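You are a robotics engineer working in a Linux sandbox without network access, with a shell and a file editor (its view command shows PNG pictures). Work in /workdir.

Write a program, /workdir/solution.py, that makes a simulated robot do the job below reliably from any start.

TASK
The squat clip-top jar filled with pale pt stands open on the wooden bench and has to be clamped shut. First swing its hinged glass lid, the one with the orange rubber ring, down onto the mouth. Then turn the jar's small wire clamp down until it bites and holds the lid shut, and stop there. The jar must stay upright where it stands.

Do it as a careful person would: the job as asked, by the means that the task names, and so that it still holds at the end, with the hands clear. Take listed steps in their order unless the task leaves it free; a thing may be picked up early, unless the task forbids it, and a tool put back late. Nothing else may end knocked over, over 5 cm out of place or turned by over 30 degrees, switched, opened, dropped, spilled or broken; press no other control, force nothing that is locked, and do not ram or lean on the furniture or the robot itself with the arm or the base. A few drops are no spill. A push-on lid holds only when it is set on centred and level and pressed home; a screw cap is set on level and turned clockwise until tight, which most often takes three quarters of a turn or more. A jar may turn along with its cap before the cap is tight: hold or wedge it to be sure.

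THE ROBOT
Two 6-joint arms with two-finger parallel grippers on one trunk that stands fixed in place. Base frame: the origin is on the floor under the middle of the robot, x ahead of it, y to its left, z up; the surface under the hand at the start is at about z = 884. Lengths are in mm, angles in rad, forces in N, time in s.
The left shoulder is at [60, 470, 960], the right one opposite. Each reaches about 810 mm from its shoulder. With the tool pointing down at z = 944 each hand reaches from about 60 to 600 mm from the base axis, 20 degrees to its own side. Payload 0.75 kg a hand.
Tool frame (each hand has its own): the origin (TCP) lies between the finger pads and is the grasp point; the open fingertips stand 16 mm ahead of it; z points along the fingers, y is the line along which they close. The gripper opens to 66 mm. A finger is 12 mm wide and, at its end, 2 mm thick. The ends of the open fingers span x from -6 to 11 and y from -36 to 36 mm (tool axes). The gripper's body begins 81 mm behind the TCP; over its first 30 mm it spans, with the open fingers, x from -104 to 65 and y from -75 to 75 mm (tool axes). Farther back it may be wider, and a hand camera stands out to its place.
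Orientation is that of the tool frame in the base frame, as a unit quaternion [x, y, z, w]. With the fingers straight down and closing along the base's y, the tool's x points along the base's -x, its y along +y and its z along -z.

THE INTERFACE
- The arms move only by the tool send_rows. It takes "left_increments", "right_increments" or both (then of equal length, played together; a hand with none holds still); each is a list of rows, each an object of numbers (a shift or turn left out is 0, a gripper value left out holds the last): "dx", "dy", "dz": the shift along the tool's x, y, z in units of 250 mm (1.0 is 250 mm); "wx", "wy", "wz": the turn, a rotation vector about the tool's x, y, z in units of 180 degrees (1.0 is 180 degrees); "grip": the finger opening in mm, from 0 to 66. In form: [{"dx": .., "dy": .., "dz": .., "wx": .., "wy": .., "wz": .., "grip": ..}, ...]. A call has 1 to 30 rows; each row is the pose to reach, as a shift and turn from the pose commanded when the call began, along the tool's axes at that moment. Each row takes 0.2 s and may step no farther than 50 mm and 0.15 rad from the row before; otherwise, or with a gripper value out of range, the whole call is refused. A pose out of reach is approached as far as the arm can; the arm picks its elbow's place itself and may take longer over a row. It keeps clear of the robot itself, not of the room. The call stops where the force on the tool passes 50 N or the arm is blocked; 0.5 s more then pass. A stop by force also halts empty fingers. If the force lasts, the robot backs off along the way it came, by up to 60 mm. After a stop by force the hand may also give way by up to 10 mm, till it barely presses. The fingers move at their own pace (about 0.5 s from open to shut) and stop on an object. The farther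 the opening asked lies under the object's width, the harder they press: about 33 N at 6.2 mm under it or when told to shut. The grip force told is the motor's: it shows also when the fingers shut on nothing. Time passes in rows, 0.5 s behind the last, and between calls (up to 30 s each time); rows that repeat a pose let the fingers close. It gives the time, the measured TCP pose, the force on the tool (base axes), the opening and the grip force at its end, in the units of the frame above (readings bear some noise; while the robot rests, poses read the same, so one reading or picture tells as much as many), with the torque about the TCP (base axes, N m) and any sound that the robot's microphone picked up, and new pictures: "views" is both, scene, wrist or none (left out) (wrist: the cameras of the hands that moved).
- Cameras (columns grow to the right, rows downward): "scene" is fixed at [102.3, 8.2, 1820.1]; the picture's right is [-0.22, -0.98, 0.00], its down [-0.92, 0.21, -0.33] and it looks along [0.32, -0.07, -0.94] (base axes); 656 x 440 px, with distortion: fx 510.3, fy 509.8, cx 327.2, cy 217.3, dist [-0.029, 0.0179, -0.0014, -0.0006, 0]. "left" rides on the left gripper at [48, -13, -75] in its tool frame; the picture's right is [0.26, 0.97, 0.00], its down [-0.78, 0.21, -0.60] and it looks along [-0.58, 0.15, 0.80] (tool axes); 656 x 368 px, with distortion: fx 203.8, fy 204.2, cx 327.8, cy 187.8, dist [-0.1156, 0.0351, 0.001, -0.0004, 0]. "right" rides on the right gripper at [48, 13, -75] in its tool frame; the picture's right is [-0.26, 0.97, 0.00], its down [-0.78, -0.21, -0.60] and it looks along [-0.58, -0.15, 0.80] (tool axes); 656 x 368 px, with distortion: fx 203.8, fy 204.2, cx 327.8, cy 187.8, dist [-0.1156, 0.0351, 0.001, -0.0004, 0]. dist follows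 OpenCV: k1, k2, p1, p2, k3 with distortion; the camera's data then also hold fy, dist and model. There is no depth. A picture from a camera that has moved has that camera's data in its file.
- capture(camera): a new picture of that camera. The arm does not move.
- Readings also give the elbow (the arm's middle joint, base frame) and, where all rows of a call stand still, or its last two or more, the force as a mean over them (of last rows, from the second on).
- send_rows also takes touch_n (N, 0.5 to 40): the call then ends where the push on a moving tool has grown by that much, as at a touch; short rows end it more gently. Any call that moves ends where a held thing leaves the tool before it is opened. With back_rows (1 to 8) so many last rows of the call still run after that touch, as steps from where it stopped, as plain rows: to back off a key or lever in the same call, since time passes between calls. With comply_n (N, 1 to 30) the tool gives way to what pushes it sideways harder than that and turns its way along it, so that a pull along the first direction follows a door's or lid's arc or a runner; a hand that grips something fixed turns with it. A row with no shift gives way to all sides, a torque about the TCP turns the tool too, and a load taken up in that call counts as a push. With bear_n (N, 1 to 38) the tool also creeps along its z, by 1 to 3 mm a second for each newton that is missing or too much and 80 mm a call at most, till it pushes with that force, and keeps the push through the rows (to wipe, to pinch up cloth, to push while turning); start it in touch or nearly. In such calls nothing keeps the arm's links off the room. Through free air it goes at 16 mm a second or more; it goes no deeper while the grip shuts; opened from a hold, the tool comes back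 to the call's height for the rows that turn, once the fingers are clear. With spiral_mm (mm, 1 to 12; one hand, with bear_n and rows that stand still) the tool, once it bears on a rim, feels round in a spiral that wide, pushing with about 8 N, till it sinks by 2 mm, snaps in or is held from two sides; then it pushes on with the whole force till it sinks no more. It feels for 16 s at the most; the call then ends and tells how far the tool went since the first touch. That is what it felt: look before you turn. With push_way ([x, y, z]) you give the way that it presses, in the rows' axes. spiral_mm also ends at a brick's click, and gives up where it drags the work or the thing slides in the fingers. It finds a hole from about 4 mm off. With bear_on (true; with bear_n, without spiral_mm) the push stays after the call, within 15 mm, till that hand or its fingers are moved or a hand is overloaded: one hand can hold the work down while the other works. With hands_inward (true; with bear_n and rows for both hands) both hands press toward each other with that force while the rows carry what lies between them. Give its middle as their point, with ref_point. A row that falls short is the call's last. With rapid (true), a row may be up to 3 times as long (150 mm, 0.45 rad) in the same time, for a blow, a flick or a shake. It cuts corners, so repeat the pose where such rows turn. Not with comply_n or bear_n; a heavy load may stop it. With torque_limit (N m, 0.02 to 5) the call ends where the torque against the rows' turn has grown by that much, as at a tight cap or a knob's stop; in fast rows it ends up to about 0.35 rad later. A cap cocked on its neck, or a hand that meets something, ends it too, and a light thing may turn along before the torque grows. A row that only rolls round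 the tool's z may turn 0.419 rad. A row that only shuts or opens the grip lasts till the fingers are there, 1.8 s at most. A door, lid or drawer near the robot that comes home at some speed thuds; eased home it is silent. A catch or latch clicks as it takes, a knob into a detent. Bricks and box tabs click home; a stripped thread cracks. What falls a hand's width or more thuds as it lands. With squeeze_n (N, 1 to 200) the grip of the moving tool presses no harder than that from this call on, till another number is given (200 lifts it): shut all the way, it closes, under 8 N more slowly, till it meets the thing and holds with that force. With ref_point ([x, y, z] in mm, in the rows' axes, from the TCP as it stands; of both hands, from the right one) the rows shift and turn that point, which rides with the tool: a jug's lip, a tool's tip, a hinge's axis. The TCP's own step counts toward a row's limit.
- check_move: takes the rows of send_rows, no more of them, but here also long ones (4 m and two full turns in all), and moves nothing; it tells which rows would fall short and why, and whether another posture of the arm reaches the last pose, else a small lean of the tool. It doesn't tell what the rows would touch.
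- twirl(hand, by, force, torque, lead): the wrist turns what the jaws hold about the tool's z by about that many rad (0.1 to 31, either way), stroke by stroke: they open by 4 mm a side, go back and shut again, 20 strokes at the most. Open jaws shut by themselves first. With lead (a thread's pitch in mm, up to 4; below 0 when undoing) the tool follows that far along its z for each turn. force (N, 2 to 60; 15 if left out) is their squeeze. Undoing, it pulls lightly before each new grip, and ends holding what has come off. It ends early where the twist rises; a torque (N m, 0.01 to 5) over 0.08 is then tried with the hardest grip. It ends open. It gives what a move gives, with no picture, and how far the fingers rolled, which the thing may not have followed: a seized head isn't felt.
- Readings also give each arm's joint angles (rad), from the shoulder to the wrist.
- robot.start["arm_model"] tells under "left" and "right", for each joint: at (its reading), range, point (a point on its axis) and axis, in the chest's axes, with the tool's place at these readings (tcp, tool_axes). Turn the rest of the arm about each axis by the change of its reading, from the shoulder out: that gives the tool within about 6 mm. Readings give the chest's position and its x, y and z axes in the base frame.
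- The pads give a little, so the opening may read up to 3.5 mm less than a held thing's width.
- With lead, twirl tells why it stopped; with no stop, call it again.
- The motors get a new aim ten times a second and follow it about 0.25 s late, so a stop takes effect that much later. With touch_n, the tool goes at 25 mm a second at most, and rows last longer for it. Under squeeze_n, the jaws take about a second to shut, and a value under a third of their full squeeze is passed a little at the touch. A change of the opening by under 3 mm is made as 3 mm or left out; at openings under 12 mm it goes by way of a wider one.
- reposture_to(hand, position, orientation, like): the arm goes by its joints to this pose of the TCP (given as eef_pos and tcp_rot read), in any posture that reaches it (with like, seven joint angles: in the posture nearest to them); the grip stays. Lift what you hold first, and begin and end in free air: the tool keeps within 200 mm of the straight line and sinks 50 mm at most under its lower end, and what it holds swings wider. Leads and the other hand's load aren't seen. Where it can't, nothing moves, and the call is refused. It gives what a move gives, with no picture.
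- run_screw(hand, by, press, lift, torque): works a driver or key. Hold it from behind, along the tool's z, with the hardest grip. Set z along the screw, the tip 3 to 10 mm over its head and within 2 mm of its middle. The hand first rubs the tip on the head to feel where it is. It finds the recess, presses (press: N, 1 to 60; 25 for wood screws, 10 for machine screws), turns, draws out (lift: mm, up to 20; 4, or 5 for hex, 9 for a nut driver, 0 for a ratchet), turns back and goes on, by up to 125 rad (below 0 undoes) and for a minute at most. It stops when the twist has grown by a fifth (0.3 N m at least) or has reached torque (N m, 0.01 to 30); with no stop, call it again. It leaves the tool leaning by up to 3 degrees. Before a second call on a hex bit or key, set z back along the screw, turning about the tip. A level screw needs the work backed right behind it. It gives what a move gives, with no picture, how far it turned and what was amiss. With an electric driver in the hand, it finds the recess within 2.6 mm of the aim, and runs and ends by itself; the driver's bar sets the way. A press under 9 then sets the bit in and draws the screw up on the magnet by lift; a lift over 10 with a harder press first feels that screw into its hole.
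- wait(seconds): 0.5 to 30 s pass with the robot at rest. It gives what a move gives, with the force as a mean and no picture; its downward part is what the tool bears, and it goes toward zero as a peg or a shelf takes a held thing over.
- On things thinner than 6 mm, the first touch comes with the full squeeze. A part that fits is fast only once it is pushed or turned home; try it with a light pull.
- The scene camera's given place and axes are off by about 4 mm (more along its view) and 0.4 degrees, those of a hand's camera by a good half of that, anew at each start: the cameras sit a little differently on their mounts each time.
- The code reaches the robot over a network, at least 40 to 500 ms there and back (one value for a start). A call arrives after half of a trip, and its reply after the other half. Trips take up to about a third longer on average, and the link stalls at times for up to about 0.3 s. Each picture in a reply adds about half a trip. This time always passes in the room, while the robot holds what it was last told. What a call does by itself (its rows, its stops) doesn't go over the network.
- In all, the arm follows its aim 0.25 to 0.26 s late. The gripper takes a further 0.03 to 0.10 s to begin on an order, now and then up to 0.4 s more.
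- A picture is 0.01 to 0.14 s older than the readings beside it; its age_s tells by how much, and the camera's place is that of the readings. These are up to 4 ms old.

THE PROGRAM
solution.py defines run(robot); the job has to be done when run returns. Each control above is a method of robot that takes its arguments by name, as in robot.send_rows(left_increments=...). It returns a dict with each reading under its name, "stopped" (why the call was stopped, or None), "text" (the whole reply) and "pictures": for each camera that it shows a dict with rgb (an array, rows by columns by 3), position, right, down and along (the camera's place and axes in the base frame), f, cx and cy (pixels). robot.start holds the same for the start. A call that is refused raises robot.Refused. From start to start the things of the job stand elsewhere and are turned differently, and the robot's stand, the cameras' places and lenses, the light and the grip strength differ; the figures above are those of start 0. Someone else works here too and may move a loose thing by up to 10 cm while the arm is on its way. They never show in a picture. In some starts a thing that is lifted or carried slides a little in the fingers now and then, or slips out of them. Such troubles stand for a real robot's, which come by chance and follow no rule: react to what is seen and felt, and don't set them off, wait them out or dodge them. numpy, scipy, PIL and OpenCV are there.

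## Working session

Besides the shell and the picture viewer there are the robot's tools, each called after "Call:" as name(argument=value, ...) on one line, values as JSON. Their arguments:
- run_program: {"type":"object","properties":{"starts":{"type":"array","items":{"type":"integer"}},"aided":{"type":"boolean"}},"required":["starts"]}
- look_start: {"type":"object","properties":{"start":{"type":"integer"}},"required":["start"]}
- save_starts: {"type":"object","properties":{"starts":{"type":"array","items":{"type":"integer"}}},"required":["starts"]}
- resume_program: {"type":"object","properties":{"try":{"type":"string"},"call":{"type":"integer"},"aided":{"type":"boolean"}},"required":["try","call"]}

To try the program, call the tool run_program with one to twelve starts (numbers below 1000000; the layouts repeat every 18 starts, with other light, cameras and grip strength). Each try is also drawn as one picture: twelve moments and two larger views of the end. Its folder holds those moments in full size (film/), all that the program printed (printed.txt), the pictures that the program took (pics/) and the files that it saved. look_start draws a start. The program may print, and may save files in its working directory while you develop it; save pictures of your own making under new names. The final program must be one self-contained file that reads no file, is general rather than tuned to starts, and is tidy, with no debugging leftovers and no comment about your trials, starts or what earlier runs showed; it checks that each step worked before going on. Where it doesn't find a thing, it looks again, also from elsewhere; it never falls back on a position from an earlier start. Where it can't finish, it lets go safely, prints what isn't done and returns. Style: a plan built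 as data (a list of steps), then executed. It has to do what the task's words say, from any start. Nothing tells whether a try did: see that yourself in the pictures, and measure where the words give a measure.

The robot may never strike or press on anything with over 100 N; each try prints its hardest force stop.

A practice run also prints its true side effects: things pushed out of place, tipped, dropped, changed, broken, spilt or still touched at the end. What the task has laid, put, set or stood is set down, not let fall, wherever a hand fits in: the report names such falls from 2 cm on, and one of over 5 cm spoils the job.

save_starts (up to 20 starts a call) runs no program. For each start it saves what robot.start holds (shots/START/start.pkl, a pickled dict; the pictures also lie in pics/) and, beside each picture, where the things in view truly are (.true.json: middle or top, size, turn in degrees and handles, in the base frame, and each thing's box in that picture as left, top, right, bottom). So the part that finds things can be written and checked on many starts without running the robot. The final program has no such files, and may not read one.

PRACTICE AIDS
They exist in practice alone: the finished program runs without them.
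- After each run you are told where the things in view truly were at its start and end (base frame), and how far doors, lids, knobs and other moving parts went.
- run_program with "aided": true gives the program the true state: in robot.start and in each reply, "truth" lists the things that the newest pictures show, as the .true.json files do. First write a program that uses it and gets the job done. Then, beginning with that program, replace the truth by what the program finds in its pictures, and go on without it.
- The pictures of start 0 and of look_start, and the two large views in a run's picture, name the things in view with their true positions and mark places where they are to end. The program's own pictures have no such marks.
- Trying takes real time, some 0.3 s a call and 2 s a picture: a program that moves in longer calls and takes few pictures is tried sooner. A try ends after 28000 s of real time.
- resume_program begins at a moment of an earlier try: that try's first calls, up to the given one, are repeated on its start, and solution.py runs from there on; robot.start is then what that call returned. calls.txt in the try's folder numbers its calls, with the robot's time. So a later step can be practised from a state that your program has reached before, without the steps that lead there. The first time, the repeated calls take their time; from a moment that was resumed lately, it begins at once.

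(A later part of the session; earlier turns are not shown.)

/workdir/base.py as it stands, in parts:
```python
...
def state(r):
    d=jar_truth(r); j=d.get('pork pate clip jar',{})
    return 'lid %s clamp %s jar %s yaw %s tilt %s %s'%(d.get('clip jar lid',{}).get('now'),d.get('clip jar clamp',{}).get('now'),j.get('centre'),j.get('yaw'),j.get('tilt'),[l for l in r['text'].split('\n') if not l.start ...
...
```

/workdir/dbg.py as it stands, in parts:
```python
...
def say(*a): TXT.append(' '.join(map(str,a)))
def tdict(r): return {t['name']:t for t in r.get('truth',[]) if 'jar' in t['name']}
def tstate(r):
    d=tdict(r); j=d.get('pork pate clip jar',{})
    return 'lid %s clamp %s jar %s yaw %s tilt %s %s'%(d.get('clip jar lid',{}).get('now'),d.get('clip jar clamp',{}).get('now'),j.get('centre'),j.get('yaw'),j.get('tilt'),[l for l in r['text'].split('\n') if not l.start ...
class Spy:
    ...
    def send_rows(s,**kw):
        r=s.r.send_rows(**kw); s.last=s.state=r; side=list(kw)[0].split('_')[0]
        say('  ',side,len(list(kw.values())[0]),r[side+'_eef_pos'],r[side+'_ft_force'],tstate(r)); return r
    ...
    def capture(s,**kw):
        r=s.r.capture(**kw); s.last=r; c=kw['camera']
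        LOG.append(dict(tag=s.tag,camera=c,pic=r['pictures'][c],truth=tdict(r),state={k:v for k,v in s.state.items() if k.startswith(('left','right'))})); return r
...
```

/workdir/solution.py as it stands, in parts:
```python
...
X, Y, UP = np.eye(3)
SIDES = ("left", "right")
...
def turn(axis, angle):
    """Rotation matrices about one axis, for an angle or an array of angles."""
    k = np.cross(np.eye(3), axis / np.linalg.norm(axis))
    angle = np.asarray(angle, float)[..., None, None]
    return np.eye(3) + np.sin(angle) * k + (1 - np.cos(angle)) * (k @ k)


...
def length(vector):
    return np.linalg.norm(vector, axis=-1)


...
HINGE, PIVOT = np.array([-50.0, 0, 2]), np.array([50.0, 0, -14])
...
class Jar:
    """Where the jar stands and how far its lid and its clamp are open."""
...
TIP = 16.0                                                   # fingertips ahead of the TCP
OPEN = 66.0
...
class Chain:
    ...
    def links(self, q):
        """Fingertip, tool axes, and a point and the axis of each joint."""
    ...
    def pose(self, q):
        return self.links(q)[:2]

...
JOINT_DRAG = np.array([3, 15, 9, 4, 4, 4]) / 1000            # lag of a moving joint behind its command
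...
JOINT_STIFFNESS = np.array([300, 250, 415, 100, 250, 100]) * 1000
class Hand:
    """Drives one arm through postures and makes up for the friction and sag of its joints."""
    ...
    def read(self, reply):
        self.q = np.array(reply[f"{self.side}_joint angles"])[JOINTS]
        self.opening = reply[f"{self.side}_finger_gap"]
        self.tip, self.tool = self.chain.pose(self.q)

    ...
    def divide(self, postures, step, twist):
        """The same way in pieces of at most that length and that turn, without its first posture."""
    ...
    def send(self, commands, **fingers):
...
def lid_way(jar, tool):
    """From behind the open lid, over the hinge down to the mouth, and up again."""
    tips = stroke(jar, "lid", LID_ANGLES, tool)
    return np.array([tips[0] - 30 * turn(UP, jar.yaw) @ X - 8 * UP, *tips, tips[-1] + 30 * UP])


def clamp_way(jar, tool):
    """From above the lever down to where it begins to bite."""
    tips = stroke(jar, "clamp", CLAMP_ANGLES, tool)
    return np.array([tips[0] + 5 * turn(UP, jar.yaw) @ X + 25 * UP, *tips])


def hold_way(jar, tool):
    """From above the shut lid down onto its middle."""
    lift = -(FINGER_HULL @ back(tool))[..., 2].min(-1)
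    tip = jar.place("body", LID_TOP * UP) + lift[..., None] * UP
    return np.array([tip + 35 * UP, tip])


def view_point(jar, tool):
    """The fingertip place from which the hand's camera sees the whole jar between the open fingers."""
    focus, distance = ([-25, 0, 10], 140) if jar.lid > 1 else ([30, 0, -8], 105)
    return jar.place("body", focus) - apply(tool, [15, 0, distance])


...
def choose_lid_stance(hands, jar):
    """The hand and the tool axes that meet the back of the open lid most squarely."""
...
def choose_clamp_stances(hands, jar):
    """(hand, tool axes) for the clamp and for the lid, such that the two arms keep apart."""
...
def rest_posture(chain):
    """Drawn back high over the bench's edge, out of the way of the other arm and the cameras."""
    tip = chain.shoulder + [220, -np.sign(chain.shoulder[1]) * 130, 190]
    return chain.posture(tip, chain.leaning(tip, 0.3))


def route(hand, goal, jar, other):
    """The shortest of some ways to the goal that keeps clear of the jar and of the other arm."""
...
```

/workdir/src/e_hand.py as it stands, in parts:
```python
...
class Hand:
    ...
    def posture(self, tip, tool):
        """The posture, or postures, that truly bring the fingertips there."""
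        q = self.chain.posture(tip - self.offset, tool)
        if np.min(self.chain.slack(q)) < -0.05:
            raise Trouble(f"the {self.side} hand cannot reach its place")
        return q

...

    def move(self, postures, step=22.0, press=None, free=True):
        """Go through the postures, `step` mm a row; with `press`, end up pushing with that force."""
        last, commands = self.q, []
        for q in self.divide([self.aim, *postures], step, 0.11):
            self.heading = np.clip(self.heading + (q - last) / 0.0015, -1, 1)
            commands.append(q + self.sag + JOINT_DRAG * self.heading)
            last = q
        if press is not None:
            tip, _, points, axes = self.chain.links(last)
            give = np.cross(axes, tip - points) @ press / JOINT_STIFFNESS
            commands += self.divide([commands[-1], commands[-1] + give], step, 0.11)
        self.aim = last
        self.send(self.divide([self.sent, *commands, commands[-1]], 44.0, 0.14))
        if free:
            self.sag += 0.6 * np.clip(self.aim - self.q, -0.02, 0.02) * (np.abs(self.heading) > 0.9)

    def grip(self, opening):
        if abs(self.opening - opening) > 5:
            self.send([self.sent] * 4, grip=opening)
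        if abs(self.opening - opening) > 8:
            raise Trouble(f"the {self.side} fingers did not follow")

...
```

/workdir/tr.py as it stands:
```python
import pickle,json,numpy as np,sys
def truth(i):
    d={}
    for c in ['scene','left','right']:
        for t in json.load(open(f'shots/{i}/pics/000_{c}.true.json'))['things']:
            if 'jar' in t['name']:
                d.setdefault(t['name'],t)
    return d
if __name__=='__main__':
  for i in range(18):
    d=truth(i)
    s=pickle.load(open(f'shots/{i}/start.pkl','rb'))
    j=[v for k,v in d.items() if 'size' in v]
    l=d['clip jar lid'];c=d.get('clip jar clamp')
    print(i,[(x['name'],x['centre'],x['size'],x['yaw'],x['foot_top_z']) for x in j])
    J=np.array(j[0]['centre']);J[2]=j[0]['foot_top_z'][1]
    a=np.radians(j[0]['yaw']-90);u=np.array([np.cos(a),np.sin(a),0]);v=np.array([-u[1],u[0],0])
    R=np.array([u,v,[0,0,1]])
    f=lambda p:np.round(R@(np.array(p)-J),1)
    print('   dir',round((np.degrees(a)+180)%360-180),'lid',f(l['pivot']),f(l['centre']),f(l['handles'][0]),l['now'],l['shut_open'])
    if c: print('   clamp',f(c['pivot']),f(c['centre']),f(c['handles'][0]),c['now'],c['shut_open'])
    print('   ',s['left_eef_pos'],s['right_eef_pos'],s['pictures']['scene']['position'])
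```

View /workdir/runs/010_start5/film.png

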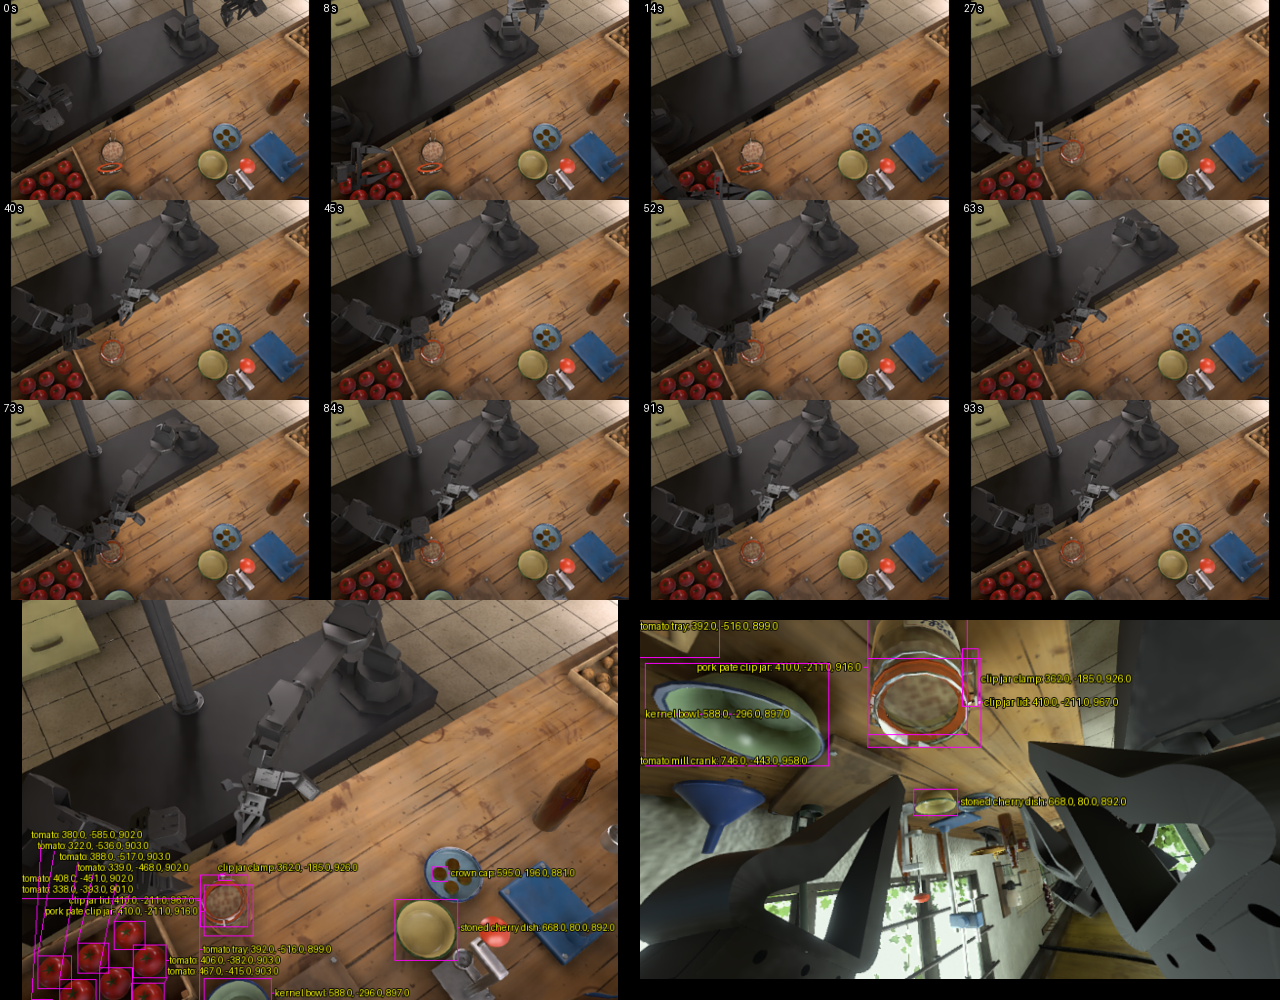

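```bash
cd /workdir && cat runs/010_start5/calls.txt | cut -c1-120 | sed -n 18,60p; python3 tr.py | head -8; cat runs/008_start0/printed.txt | tail -14 | cut -c1-200
```

```text
18 45.5 s send_rows
19 49.3 s send_rows
20 49.6 s capture
21 51.9 s send_rows
22 53.8 s send_rows
23 57.1 s send_rows
24 59.4 s send_rows
25 61.6 s send_rows
26 63.2 s send_rows
27 64.9 s send_rows
28 66.6 s send_rows
29 68.2 s send_rows
30 69.9 s send_rows
31 71.6 s send_rows
32 73.3 s send_rows
33 74.9 s send_rows
34 78.6 s send_rows
35 81.4 s send_rows
36 84.2 s send_rows
37 86.0 s send_rows
38 88.0 s send_rows
39 91.2 s send_rows
40 91.5 s capture
41 92.0 s capture
42 92.5 s capture
0 [('pork pate clip jar', [416.0, -78.0, 926.0], [90.0, 90.0, 85.0], -144.0, [884.0, 969.0])]
   dir 126 lid [-50.2   0.6   2. ] [-83.8   0.3  39. ] [-1.088e+02 -1.000e-01  7.400e+01] 125.0 [0.0, 125.0]
   clamp [ 50.    0.8 -14. ] [ 69.4   0.3 -16. ] [ 81.6   0.  -18. ] 80.0 [0.0, 80.0]
    [277.4, 86.7, 1161.3] [306.2, -178.7, 1161.9] [ 102.3    8.2 1820.1]
1 [('pork pate clip jar', [506.0, -40.0, 913.0], [90.0, 90.0, 85.0], 66.0, [871.0, 956.0])]
   dir -24 lid [-50.2  -0.4   2. ] [-84.2  -0.3  39. ] [-1.083e+02 -1.000e-01  7.500e+01] 125.0 [0.0, 125.0]
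   clamp [ 50.6  -0.5 -14. ] [ 69.3  -0.9 -16. ] [ 82.3  -0.6 -18. ] 80.0 [0.0, 80.0]
    [277.8, 85.3, 1148.6] [265.7, -118.0, 1149.0] [ 388.9   81.9 1837. ]
left err [-0.6 -1.1  0.3] f [-9.1 13.4 -1. ] lid -0.0 clamp 79.9 jar [416.0, -78.0, 926.0] yaw -144.0 tilt 0 []
left err [1.1 0.8 0. ] f [ 1.8 -2.8  7.1] lid -0.0 clamp 79.9 jar [416.0, -78.0, 926.0] yaw -144.0 tilt 0 []
left err [ 0.1  0.6 -0.5] f [ 1.9 -2.9  6.6] lid -0.0 clamp 79.9 jar [416.0, -78.0, 926.0] yaw -144.0 tilt 0 []
left err [ 0.6  0.5 -0.6] f [ 2.7 -1.4  7. ] lid -0.0 clamp 73.7 jar [416.0, -78.0, 926.0] yaw -144.0 tilt 0 []
left err [ 0.3 -0.3  0.9] f [ 3.2 -2.3  6. ] lid -0.0 clamp 66.3 jar [416.0, -78.0, 926.0] yaw -144.0 tilt 0 []
left err [-1.  -0.9  1.6] f [-9.2 12.3  0.1] lid -0.0 clamp 58.8 jar [416.0, -79.0, 926.0] yaw -144.0 tilt 0 []
left err [ 0.3 -0.4  0.8] f [-8.4 13.5  0.5] lid -0.0 clamp 48.6 jar [416.0, -79.0, 926.0] yaw -144.0 tilt 0 []
left err [-0.  -0.1  0.4] f [-9.5 12.7  1. ] lid -0.0 clamp 38.5 jar [416.0, -79.0, 926.0] yaw -144.0 tilt 0 []
left err [0.3 0.6 0.5] f [-10.9  13.4   0.1] lid -0.0 clamp 28.8 jar [416.0, -79.0, 926.0] yaw -144.0 tilt 0 []
left err [-0.1  1.3 -0.5] f [-9.4 13.9 -0.2] lid -0.0 clamp 19.2 jar [416.0, -79.0, 926.0] yaw -144.0 tilt 0 []
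left err [0.9 0.5 0.3] f [-9.9 14.6 -0.7] lid -0.0 clamp 5.4 jar [416.0, -79.0, 926.0] yaw -144.0 tilt 0 []
left err [ 0.3 -0.6  0.5] f [-11.3  15.2  -1. ] lid -0.0 clamp 4.5 jar [419.0, -82.0, 926.0] yaw -145.0 tilt 0 []
left err [-0.2 -0.2  0.5] f [-11.5  15.7  -2.3] lid -0.0 clamp 4.6 jar [422.0, -87.0, 926.0] yaw -146.0 tilt 0 []
left err [ 0.   0.1 -2.6] f [ 11.1 -14.   -1.4] lid -0.0 clamp 5.3 jar [422.0, -87.0, 926.0] yaw -146.0 tilt 0 []
```

```bash
cd /workdir && cat > exp.py <<'EOF'
def _run(robot):
    L,R=[Hand(robot,s) for s in SIDES]
    def rel(h,d,n=4):
        d=np.array(d,float)@h.tool/250
        r=robot.send_rows(**{h.side+'_increments':[dict(dx=d[0]*k/n,dy=d[1]*k/n,dz=d[2]*k/n) for k in list(range(1,n+1))+[n]]})
        L.read(r);R.read(r)
        print(h.side,L.tip.round(1),r['left_ft_force'],R.tip.round(1),r['right_ft_force'],tstate(r),r['stopped'])
        return 'click' in r['text']
    print(L.tool.round(2),R.tool.round(2))
    u=np.array([np.cos(np.radians(150)),np.sin(np.radians(150)),0])
    for k in range(3): rel(R,[0,0,-10]+u*4)
    for k in range(10):
        if rel(L,-u*4): break
EOF
cat src/[abdef]_*.py exp.py dbg.py > solution.py
```

```text
(no output)
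```

Call:
resume_program(try="010_start5", call=29, aided=true)

```text
start 5: the program ran to its end; ended at 92 s after 13 calls; force stops 1, the hardest at 50 N; side effects: terrine/clamp is still touched; picture: runs/011_start5/film.png
truly, at the start (base frame, mm): clip jar lid middle [481.0, -251.0, 998.0], turned to 125.0 degrees (shut 0.0, open 125.0); clip jar clamp middle [347.0, -175.0, 943.0], turned to 80.0 degrees (shut 0.0, open 80.0); tomato middle [338.0, -393.0, 901.0], turned -131.0 degrees; tomato middle [406.0, -382.0, 903.0], turned -101.0 degrees; pork pate clip jar middle [408.0, -210.0, 916.0], turned -120.0 degrees; tomato middle [339.0, -468.0, 902.0], turned 0.0 degrees; tomato middle [408.0, -451.0, 902.0], turned 167.0 degrees; tomato middle [467.0, -415.0, 903.0], turned 8.0 degrees; tomato middle [322.0, -536.0, 903.0], turned -179.0 degrees; tomato middle [388.0, -517.0, 903.0], turned -61.0 degrees; tomato tray middle [392.0, -516.0, 899.0], turned -93.0 degrees; tomato middle [380.0, -585.0, 902.0], turned 112.0 degrees; juice bottle middle [643.0, 482.0, 986.0], turned -167.0 degrees; kernel bowl middle [588.0, -296.0, 897.0], turned 177.0 degrees; tomato middle [348.0, -647.0, 902.0], turned 112.0 degrees
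truly, at the end (base frame, mm): clip jar lid middle [442.0, -213.0, 967.0], turned to -0.0 degrees (shut 0.0, open 125.0); clip jar clamp middle [392.0, -191.0, 926.0], turned to 6.8 degrees (shut 0.0, open 80.0); pork pate clip jar middle [442.0, -213.0, 916.0], turned -113.0 degrees; tomato middle [406.0, -382.0, 903.0], turned -101.0 degrees; tomato middle [338.0, -393.0, 901.0], turned -131.0 degrees; kernel bowl middle [588.0, -296.0, 897.0], turned 177.0 degrees; tomato middle [467.0, -415.0, 903.0], turned 8.0 degrees; tomato middle [408.0, -451.0, 902.0], turned 167.0 degrees; tomato middle [339.0, -468.0, 902.0], turned 0.0 degrees; tomato middle [388.0, -517.0, 903.0], turned -61.0 degrees; tomato tray middle [392.0, -516.0, 899.0], turned -93.0 degrees; tomato middle [322.0, -536.0, 903.0], turned -179.0 degrees; tomato middle [380.0, -585.0, 902.0], turned 112.0 degrees; stoned cherry dish middle [668.0, 80.0, 892.0], turned 177.0 degrees; walnut cracker lever middle [843.0, -169.0, 1107.0], turned to -0.0 degrees (shut 0.0, open 77.0)
truly, parts that move: clip jar lid turns from 0 (shut) to 125 (open) degrees: 125 at the start, -0 to 125 on the way, -0 at the end; clip jar clamp turns from 0 (shut) to 80 (open) degrees: 80 at the start, 6.2 to 80 on the way, 6.8 at the end; tomato mill crank turns from 0 (shut) to 360 (open) degrees: -0 at the start, -0 to -0 on the way, -0 at the end; walnut cracker lever turns from 0 (shut) to 77 (open) degrees: -0 at the start, -0 to -0 on the way, -0 at the end
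ngs are from after the stop); the commanded pose is now the measured one'] stopped in row 5 (right hand): the force on the tool passed its limit at 50 N (the readings are from after the stop); the commanded pose is now the measured one
left [ 363.6 -187.8  919.6] [-13.5, 31.1, -3.1] [ 413.5 -204.7  976.3] [-0.9, -0.4, -0.9] lid -0.0 clamp 6.9 jar [414.0, -204.0, 916.0] yaw -118.0 tilt 0 ['stops so far: 1, the hardest at 50 N'] None
left [ 364.6 -191.3  920.4] [-16.2, 32.8, -3.6] [ 414.1 -205.7  976.2] [-0.9, 0.6, -1.2] lid -0.0 clamp 6.6 jar [415.0, -206.0, 916.0] yaw -116.0 tilt 0 ['stops so far: 1, the hardest at 50 N'] None
left [ 366.3 -193.5  919.3] [-16.6, 32.0, -4.0] [ 414.1 -205.7  976.2] [-1.3, -0.7, -1.0] lid -0.0 clamp 6.7 jar [417.0, -207.0, 916.0] yaw -115.0 tilt 0 ['stops so far: 1, the hardest at 50 N'] None
left [ 370.  -196.   920.7] [-17.6, 33.6, -4.0] [ 414.1 -205.7  976.6] [-0.6, -0.3, -2.0] lid -0.0 clamp 6.7 jar [421.0, -208.0, 916.0] yaw -114.0 tilt 0 ['stops so far: 1, the hardest at 50 N'] None
left [ 375.6 -197.   919.7] [-17.3, 33.5, -3.1] [ 414.1 -205.7  976.6] [-0.5, -0.2, -1.6] lid -0.0 clamp 6.8 jar [426.0, -209.0, 916.0] yaw -114.0 tilt 0 ['stops so far: 1, the hardest at 50 N'] None
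left [ 378.6 -199.1  920.2] [-17.2, 33.0, -2.9] [ 414.1 -205.7  976.6] [-1.2, -0.9, -1.8] lid -0.0 clamp 6.8 jar [430.0, -210.0, 916.0] yaw -113.0 tilt 0 ['stops so far: 1, the hardest at 50 N'] None
left [ 383.1 -201.7  919.9] [-15.0, 27.1, -2.1] [ 414.1 -205.7  976.6] [-1.3, -1.2, -2.0] lid -0.0 clamp 6.8 jar [436.0, -212.0, 916.0] yaw -113.0 tilt 0 ['stops so far: 1, the hardest at 50 N'] None
left [ 386.4 -203.5  920.6] [-8.0, 11.8, 1.1] [ 414.1 -205.7  976.6] [-1.1, -0.4, -1.4] lid -0.0 clamp 6.8 jar [439.0, -213.0, 916.0] yaw -113.0 tilt 0 ['stops so far: 1, the hardest at 50 N'] None
left [ 386.4 -203.4  920.2] [-6.5, 10.4, 0.7] [ 414.1 -205.7  976.6] [-1.7, 0.0, -1.9] lid -0.0 clamp 6.8 jar [440.0, -213.0, 916.0] yaw -113.0 tilt 0 ['left hand out of reach, approached as far as the arm can: row 4 (row 4: joint 2 at its end (1 is at the shoulder); short by 4.0 mm and 0.0 rad)', 'stops so far: 1, the hardest at 50 N'] None
left [ 387.9 -202.5  916.3] [2.0, -5.5, 2.7] [ 414.1 -205.7  976.6] [-0.9, -0.7, -1.9] lid -0.0 clamp 6.8 jar [442.0, -213.0, 916.0] yaw -113.0 tilt 0 ['left hand out of reach, approached as far as the arm can: row 3 (row 3: the arm is stretched; short by 3.0 mm and 0.0 rad)', 'stops so far: 1, the hardest at 50 N'] None
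```

```bash
cd /workdir && head -9 runs/011_start5/printed.txt | cut -c1-260; python3 - <<'EOF'
import pickle
s=pickle.load(open('shots/5/start.pkl','rb'))
print(s['arm_model']['left']); print(s['text'][:1500])
EOF
```

```text
[[-0.61 -0.73  0.32]
 [-0.71  0.32 -0.63]
 [ 0.36 -0.61 -0.71]] [[-0.34 -0.92  0.2 ]
 [-0.79  0.39  0.47]
 [-0.51 -0.   -0.86]]
right [ 362.3 -185.3  912.1] [-14.8, 29.0, -2.3] [ 411.7 -209.5  976.5] [14.2, 1.8, 32.9] lid -0.0 clamp 6.6 jar [411.0, -208.0, 916.0] yaw -119.0 tilt 0 [] None
right [ 363.  -185.   912.1] [-13.8, 28.8, -1.8] [ 412.4 -207.1  975.9] [16.6, 1.1, 41.4] lid -0.0 clamp 6.6 jar [412.0, -206.0, 916.0] yaw -119.0 tilt 0 [] None
right [ 360.6 -186.   912.1] [-4.1, 3.9, -0.7] [ 413.5 -204.7  976.3] [-2.0, -0.1, -1.6] lid -0.0 clamp 6.9 jar [414.0, -204.0, 916.0] yaw -118.0 tilt 0 ['stops so far: 1, the hardest at 50 N', 'stopped in row 5 (right hand): the force on the tool passed its l
left [ 363.6 -187.8  919.6] [-13.5, 31.1, -3.1] [ 413.5 -204.7  976.3] [-0.9, -0.4, -0.9] lid -0.0 clamp 6.9 jar [414.0, -204.0, 916.0] yaw -118.0 tilt 0 ['stops so far: 1, the hardest at 50 N'] None
{'at': [0.00297, -0.3358, 0.0, 1.58842, -0.0014, 1.89909, 0.00244], 'range': [[-3.05433, 3.05433], [-1.81514, 1.22173], [0.0, 0.0], [0.03491, 3.10669], [-3.05433, 3.05433], [-1.8326, 2.19911], [-3.05433, 3.05433]], 'point': [[60.0, 470.0, -48.1], [60.0, 470.0, 0.0], [60.0, 470.0, 0.0], [17.4, 470.1, 302.9], [207.3, 469.6, 365.4], [302.3, 469.3, 396.7], [301.3, 469.4, 292.0]], 'axis': [[0.0, 0.0, -1.0], [0.0029, 1.0, 0.0], [0.0, 0.0, 0.0], [0.0029, 1.0, 0.0], [-0.9498, 0.0028, -0.3128], [0.0025, 1.0, 0.0013], [0.0102, -0.0013, 0.9999]], 'slides': [False, False, False, False, False, False, False], 'tcp': [300.4, 469.6, 197.0], 'tool_axes': [[-1.0, -0.0007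, 0.0094], [-0.0007, 1.0, 0.0013], [-0.0094, 0.0013, -1.0]]}
t: 0.0
left_eef_pos: [300.2, 469.6, 1156.9]
left_tcp_rot: [-0.001, 1.0, 0.001, -0.004]
left_ft_force: [0.0, 0.4, 0.0]
left_torque: [-0.05, -0.01, -0.03]
left_finger_gap: 66.0
left_gripper_force: 0.1
left_joint angles: [0.003, -0.335, 0.0, 1.588, -0.002, 1.899, 0.002]
left_elbow: [17.0, 470.0, 1263.0]
right_eef_pos: [289.1, -303.5, 1152.7]
right_tcp_rot: [-0.001, 1.0, -0.004, -0.002]
right_ft_force: [1.5, 0.0, 0.1]
right_torque: [0.02, 0.03, 0.01]
right_finger_gap: 66.0
right_gripper_force: 0.0
right_joint angles: [0.632, -0.204, 0.0, 1.482, -0.003, 1.874, 0.627]
right_elbow: [58.2, -471.2, 1265.8]
chest position: [-0.1, 0.0, 960.0]
chest axes: [[1.0, 0.0004, 0.0], [-0.0004, 1.0, 0.0], [0.0, 0.0, 1.0]]
```

```bash
cd /workdir && sed -n 8,20p runs/010_start5/calls.txt; cat > exp.py <<'EOF'
def true_jar(robot,old=None):
    d=tdict(robot.last)
    if 'pork pate clip jar' in d:
        j=d['pork pate clip jar']; m=np.array([*j['centre'][:2],j['foot_top_z'][1]]); yaw=np.radians(j['yaw']-90)
    elif 'clip jar lid' in d:
        l=d['clip jar lid']; yaw=np.arctan2(l['axis'][1],l['axis'][0])+np.pi/2; m=l['pivot']-turn(UP,yaw)@HINGE
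    else: return old
    return Jar(m,yaw) if old is None else replace(old,mouth=m,yaw=yaw)
def _run(robot):
    L,R=H=[Hand(robot,s) for s in SIDES]
    def jac(h):
        tip,tool,points,axes=h.chain.links(h.q); return np.cross(axes,tip-points),np.cross(axes,tip-TIP*tool[:,2]-points),axes
    def tau(h):
        r=robot.state; _,J,A=jac(h); return -(J@r[h.side+'_ft_force']+1000*A@r[h.side+'_torque'])
    for h in H: h.sent=h.q+h.sag+tau(h)/JOINT_STIFFNESS
    jar=true_jar(robot); u=turn(UP,jar.yaw)@X; W=turn(UP,jar.yaw)
    def show(t):
        r=robot.state
        print(t,((L.tip-jar.mouth)@W).round(1),(r['left_ft_force']@W).round(0),((R.tip-jar.mouth)@W).round(1),(r['right_ft_force']@W).round(0),tstate(r)[9:])
    def lean(h,F,share=0):
        t=jac(h)[0]@F
        c=h.q+h.sag+t/JOINT_STIFFNESS+JOINT_DRAG*np.tanh(t/300)*[1,share,share,1,1,0]
        h.send(h.divide([h.sent,c,c],5,0.1))
    show('start')
    lean(R,-22*UP); show('hold'); lean(R,-32*UP); show('hold')
    for F in range(8,42,4):
        lean(R,-32*UP+0.4*F*u)
        lean(L,-F*u); show(F)
        if 'click' in L.heard+R.heard: break
EOF
cat src/[abdef]_*.py exp.py dbg.py > solution.py
```

```text
8 20.3 s send_rows
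9 23.1 s send_rows
10 27.0 s send_rows
11 31.8 s send_rows
12 33.9 s send_rows
13 40.0 s send_rows
14 40.4 s capture
15 41.0 s capture
16 41.5 s capture
17 43.6 s send_rows
18 45.5 s send_rows
19 49.3 s send_rows
20 49.6 s capture
```

Call:
resume_program(try="010_start5", call=29, aided=true)

```text
start 5: the program ran to its end; ended at 93 s after 18 calls; force stops 0; side effects: terrine/lid is still touched; terrine/clamp is still touched; picture: runs/012_start5/film.png
truly, at the start (base frame, mm): clip jar lid middle [481.0, -251.0, 998.0], turned to 125.0 degrees (shut 0.0, open 125.0); clip jar clamp middle [347.0, -175.0, 943.0], turned to 80.0 degrees (shut 0.0, open 80.0); tomato middle [338.0, -393.0, 901.0], turned -131.0 degrees; tomato middle [406.0, -382.0, 903.0], turned -101.0 degrees; pork pate clip jar middle [408.0, -210.0, 916.0], turned -120.0 degrees; tomato middle [339.0, -468.0, 902.0], turned 0.0 degrees; tomato middle [408.0, -451.0, 902.0], turned 167.0 degrees; tomato middle [467.0, -415.0, 903.0], turned 8.0 degrees; tomato middle [322.0, -536.0, 903.0], turned -179.0 degrees; tomato middle [388.0, -517.0, 903.0], turned -61.0 degrees; tomato tray middle [392.0, -516.0, 899.0], turned -93.0 degrees; tomato middle [380.0, -585.0, 902.0], turned 112.0 degrees; juice bottle middle [643.0, 482.0, 986.0], turned -167.0 degrees; kernel bowl middle [588.0, -296.0, 897.0], turned 177.0 degrees; tomato middle [348.0, -647.0, 902.0], turned 112.0 degrees
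truly, at the end (base frame, mm): clip jar lid middle [411.0, -210.0, 967.0], turned to -0.0 degrees (shut 0.0, open 125.0); clip jar clamp middle [371.0, -179.0, 925.0], turned to -0.0 degrees (shut 0.0, open 80.0); pork pate clip jar middle [411.0, -210.0, 916.0], turned -128.0 degrees; tomato middle [406.0, -382.0, 903.0], turned -101.0 degrees; tomato middle [338.0, -393.0, 901.0], turned -131.0 degrees; kernel bowl middle [588.0, -296.0, 897.0], turned 177.0 degrees; tomato middle [467.0, -415.0, 903.0], turned 8.0 degrees; tomato middle [408.0, -451.0, 902.0], turned 167.0 degrees; tomato middle [339.0, -468.0, 902.0], turned 0.0 degrees; tomato middle [388.0, -517.0, 903.0], turned -61.0 degrees; tomato tray middle [392.0, -516.0, 899.0], turned -93.0 degrees; tomato middle [322.0, -536.0, 903.0], turned -179.0 degrees; tomato middle [380.0, -585.0, 902.0], turned 112.0 degrees; stoned cherry dish middle [668.0, 80.0, 892.0], turned 177.0 degrees; tomato mill crank middle [746.0, -443.0, 958.0], turned to -0.0 degrees (shut 0.0, open 360.0); crown cap middle [595.0, 196.0, 881.0], turned 177.0 degrees
truly, parts that move: clip jar lid turns from 0 (shut) to 125 (open) degrees: 125 at the start, -0 to 125 on the way, -0 at the end; clip jar clamp turns from 0 (shut) to 80 (open) degrees: 80 at the start, -0 to 80 on the way, -0 at the end; tomato mill crank turns from 0 (shut) to 360 (open) degrees: -0 at the start, -0 to -0 on the way, -0 at the end
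start [ 53.7   2.8 -45.9] [ 31. -21.  -2.] [-1.2  0.3 17.6] [-3. -2. 18.] clamp 6.2 jar [408.0, -210.0, 916.0] yaw -119.0 tilt 0 []
hold [ 53.7   2.8 -45.9] [ 31. -19.  -2.] [-1.4  0.5 17.5] [-2. -2. 22.] clamp 6.2 jar [408.0, -210.0, 916.0] yaw -119.0 tilt 0 []
hold [ 53.7   2.8 -45.9] [ 29. -19.  -1.] [-1.4  0.5 17.5] [-5. -4. 34.] clamp 6.4 jar [408.0, -210.0, 916.0] yaw -119.0 tilt 0 []
8 [ 54.6   2.6 -49.2] [6. 1. 3.] [-1.1  1.  16.8] [-2.  1. 30.] clamp 6.5 jar [408.0, -210.0, 916.0] yaw -120.0 tilt 0 []
12 [ 54.1   2.6 -48.3] [8. 2. 4.] [-1.1  1.  16.8] [-8. -3. 31.] clamp 6.1 jar [408.0, -210.0, 916.0] yaw -120.0 tilt 0 []
16 [ 54.5   0.8 -52.2] [17. -6.  3.] [-1.5  0.8 16.8] [-6. -3. 30.] clamp 5.8 jar [409.0, -210.0, 916.0] yaw -121.0 tilt 0 []
20 [ 54.3   0.8 -52.3] [20. -5.  2.] [-1.4  0.7 16.9] [-11.  -5.  33.] clamp 5.6 jar [409.0, -210.0, 916.0] yaw -121.0 tilt 0 []
24 [ 53.9   0.6 -52.6] [ 34. -13.  -0.] [-1.7  0.4 17. ] [-9. -5. 31.] clamp 5.0 jar [409.0, -209.0, 916.0] yaw -121.0 tilt 0 []
28 [ 53.9   0.5 -52.5] [24. -5.  3.] [-1.7  0.4 17. ] [-11.  -6.  33.] clamp 4.7 jar [409.0, -210.0, 916.0] yaw -121.0 tilt 0 []
32 [ 52.1  -1.6 -52.9] [ 3. 12.  7.] [-1.9  0.3 17.1] [-11.  -3.  32.] clamp 2.9 jar [409.0, -210.0, 916.0] yaw -123.0 tilt 0 []
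36 [ 48.8  -6.4 -53. ] [ 37. -13.   0.] [-2.  -0.2 17.4] [-13.  -2.  31.] clamp -0.0 jar [411.0, -210.0, 916.0] yaw -128.0 tilt 0 ['heard: click']
```

```bash
cd /workdir && python3 - <<'EOF'
s=open('src/e_hand.py').read()
a=s.index('    def move('); b=s.index('    def grip(')
s=s[:a]+'''    def move(self, postures, step=22.0, push=(0, 0, 0), free=False):
        """Go through the postures, `step` mm a row, while the fingertips' force changes to `push`."""
        way = self.divide([self.aim, *postures], step, 0.11)
        rows = int(length(push - self.push) / 3) + 1
        if rows > len(way):
            way = np.linspace(self.aim, way[-1], rows + 1)[1:]
        commands = []
        for q, force in zip(way, np.linspace(self.push, push, len(way) + 1)[1:]):
            self.heading = np.clip(self.heading + (q - self.aim) / 0.0015, -1, 1)
            tip, _, points, axes = self.chain.links(q)
            give = np.cross(axes, tip - points) @ force / JOINT_STIFFNESS
            commands.append(q + self.sag + JOINT_DRAG * self.heading + give)
            self.aim, self.push = q, force
        self.send(self.divide([self.sent, *commands, commands[-1]], 44.0, 0.14))
        if free:
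            self.sag += 0.6 * np.clip(self.aim - self.q, -0.02, 0.02) * (np.abs(self.heading) > 0.9)

'''+s[b:]
open('src/e_hand.py','w').write(s)
EOF
cat > aided.py <<'EOF'
def true_jar(robot,old=None):
    d=tdict(robot.last)
    if 'pork pate clip jar' in d:
        j=d['pork pate clip jar']; m=np.array([*j['centre'][:2],j['foot_top_z'][1]]); yaw=np.radians(j['yaw']-90)
    elif 'clip jar lid' in d:
        l=d['clip jar lid']; yaw=np.arctan2(l['axis'][1],l['axis'][0])+np.pi/2; m=l['pivot']-turn(UP,yaw)@HINGE
    else: return old
    return Jar(m,yaw) if old is None else replace(old,mouth=m,yaw=yaw)
def _run(robot):
    H=[Hand(robot,s) for s in SIDES]; jar=true_jar(robot)
    def other(h): return H[1-H.index(h)]
    def go(h,q):
        l,w=route(h,q,jar,other(h)); s=h.sag.copy(); h.move(w,free=True); say('route',h.side,round(l,1),len(w),'lag',((h.sent-h.q)*1000).round().tolist(),h.heading.round(1).tolist(),h.q.round(2).tolist())
    def snap(tag,*cs):
        robot.tag=tag
        for c in cs: robot.capture(camera=c)
    def err(h): return ((h.tip-h.chain.pose(h.aim)[0])@turn(UP,jar.yaw)).round(1)
    h,T=choose_lid_stance(H,jar)
    go(other(h),rest_posture(other(h).chain))
    go(h,h.posture(view_point(jar,T),T)); snap('open','scene',h.side); jar=true_jar(robot,jar)
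    h.grip(0); q=h.posture(lid_way(jar,T),T); go(h,q[0]); say('lid')
    h.move(q[1:],step=6)
    jar=replace(true_jar(robot,jar),lid=0)
    (p,T),(g,G)=choose_clamp_stances(H,jar)
    for x,t in sorted([(p,T),(g,G)],key=lambda a:a[0] is not h):
        go(x,x.posture(view_point(jar,t),t)); x.grip(OPEN)
    snap('shut','scene',g.side,p.side); jar=true_jar(robot,jar)
    g.grip(0); qg=g.posture(hold_way(jar,G),G); go(g,qg[0]); say('hold')
    g.move(qg[1:],step=4); g.move(qg[1:],push=-16*UP); say('hold err',err(g))
    g.aim=g.q; g.move([g.aim],push=-18*UP); say('hold err',err(g))
    snap('held',p.side); jar=true_jar(robot,jar)
    p.grip(0); way=clamp_way(jar,T); q=p.posture(way,T); go(p,q[0]); say('clamp'); p.heard=''
    snap('near',p.side)
    p.move(q[1:],step=3); say('err',err(p))
    u,v,_=turn(UP,jar.yaw).T; snap('bite',p.side); F=0
    for k,f in enumerate((6,6,12,19,26,33,40,46)):
        if 'click' in p.heard+g.heard: break
        F=f
        if F>6: g.move([g.aim],push=-min(14+0.5*F,32)*UP+0.35*F*u)
        d=(way[-1]-p.tip)@u+2
        p.move([p.posture(way[-1]-u*d,turn(v,0.02*max(k-1,0))@T)],step=2,push=-F*u); say('push',F,round(d,1),err(p),(robot.state[g.side+'_ft_force']@turn(UP,jar.yaw)).round())
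    print('click' in p.heard,F)
    p.move([p.aim]); p.move([p.posture(way[-1]+u*20-15*T[:,2],T)],step=5)
    go(p,p.posture(view_point(jar,T),T)); 
    g.move([g.aim]); g.move(qg[:1],step=5); jar=replace(jar,clamp=0);go(g,g.posture(view_point(jar,G),G));p.grip(OPEN);g.grip(OPEN)
    snap('done','scene',p.side)

EOF
cat src/[abdef]_*.py aided.py dbg.py > solution.py; python3 -c "
import numpy as np, solution as s
print(s.turn(s.Y,0.1)@np.array([0,0,-1]))"
```

```text
[-0.09983342  0.         -0.99500417]
```

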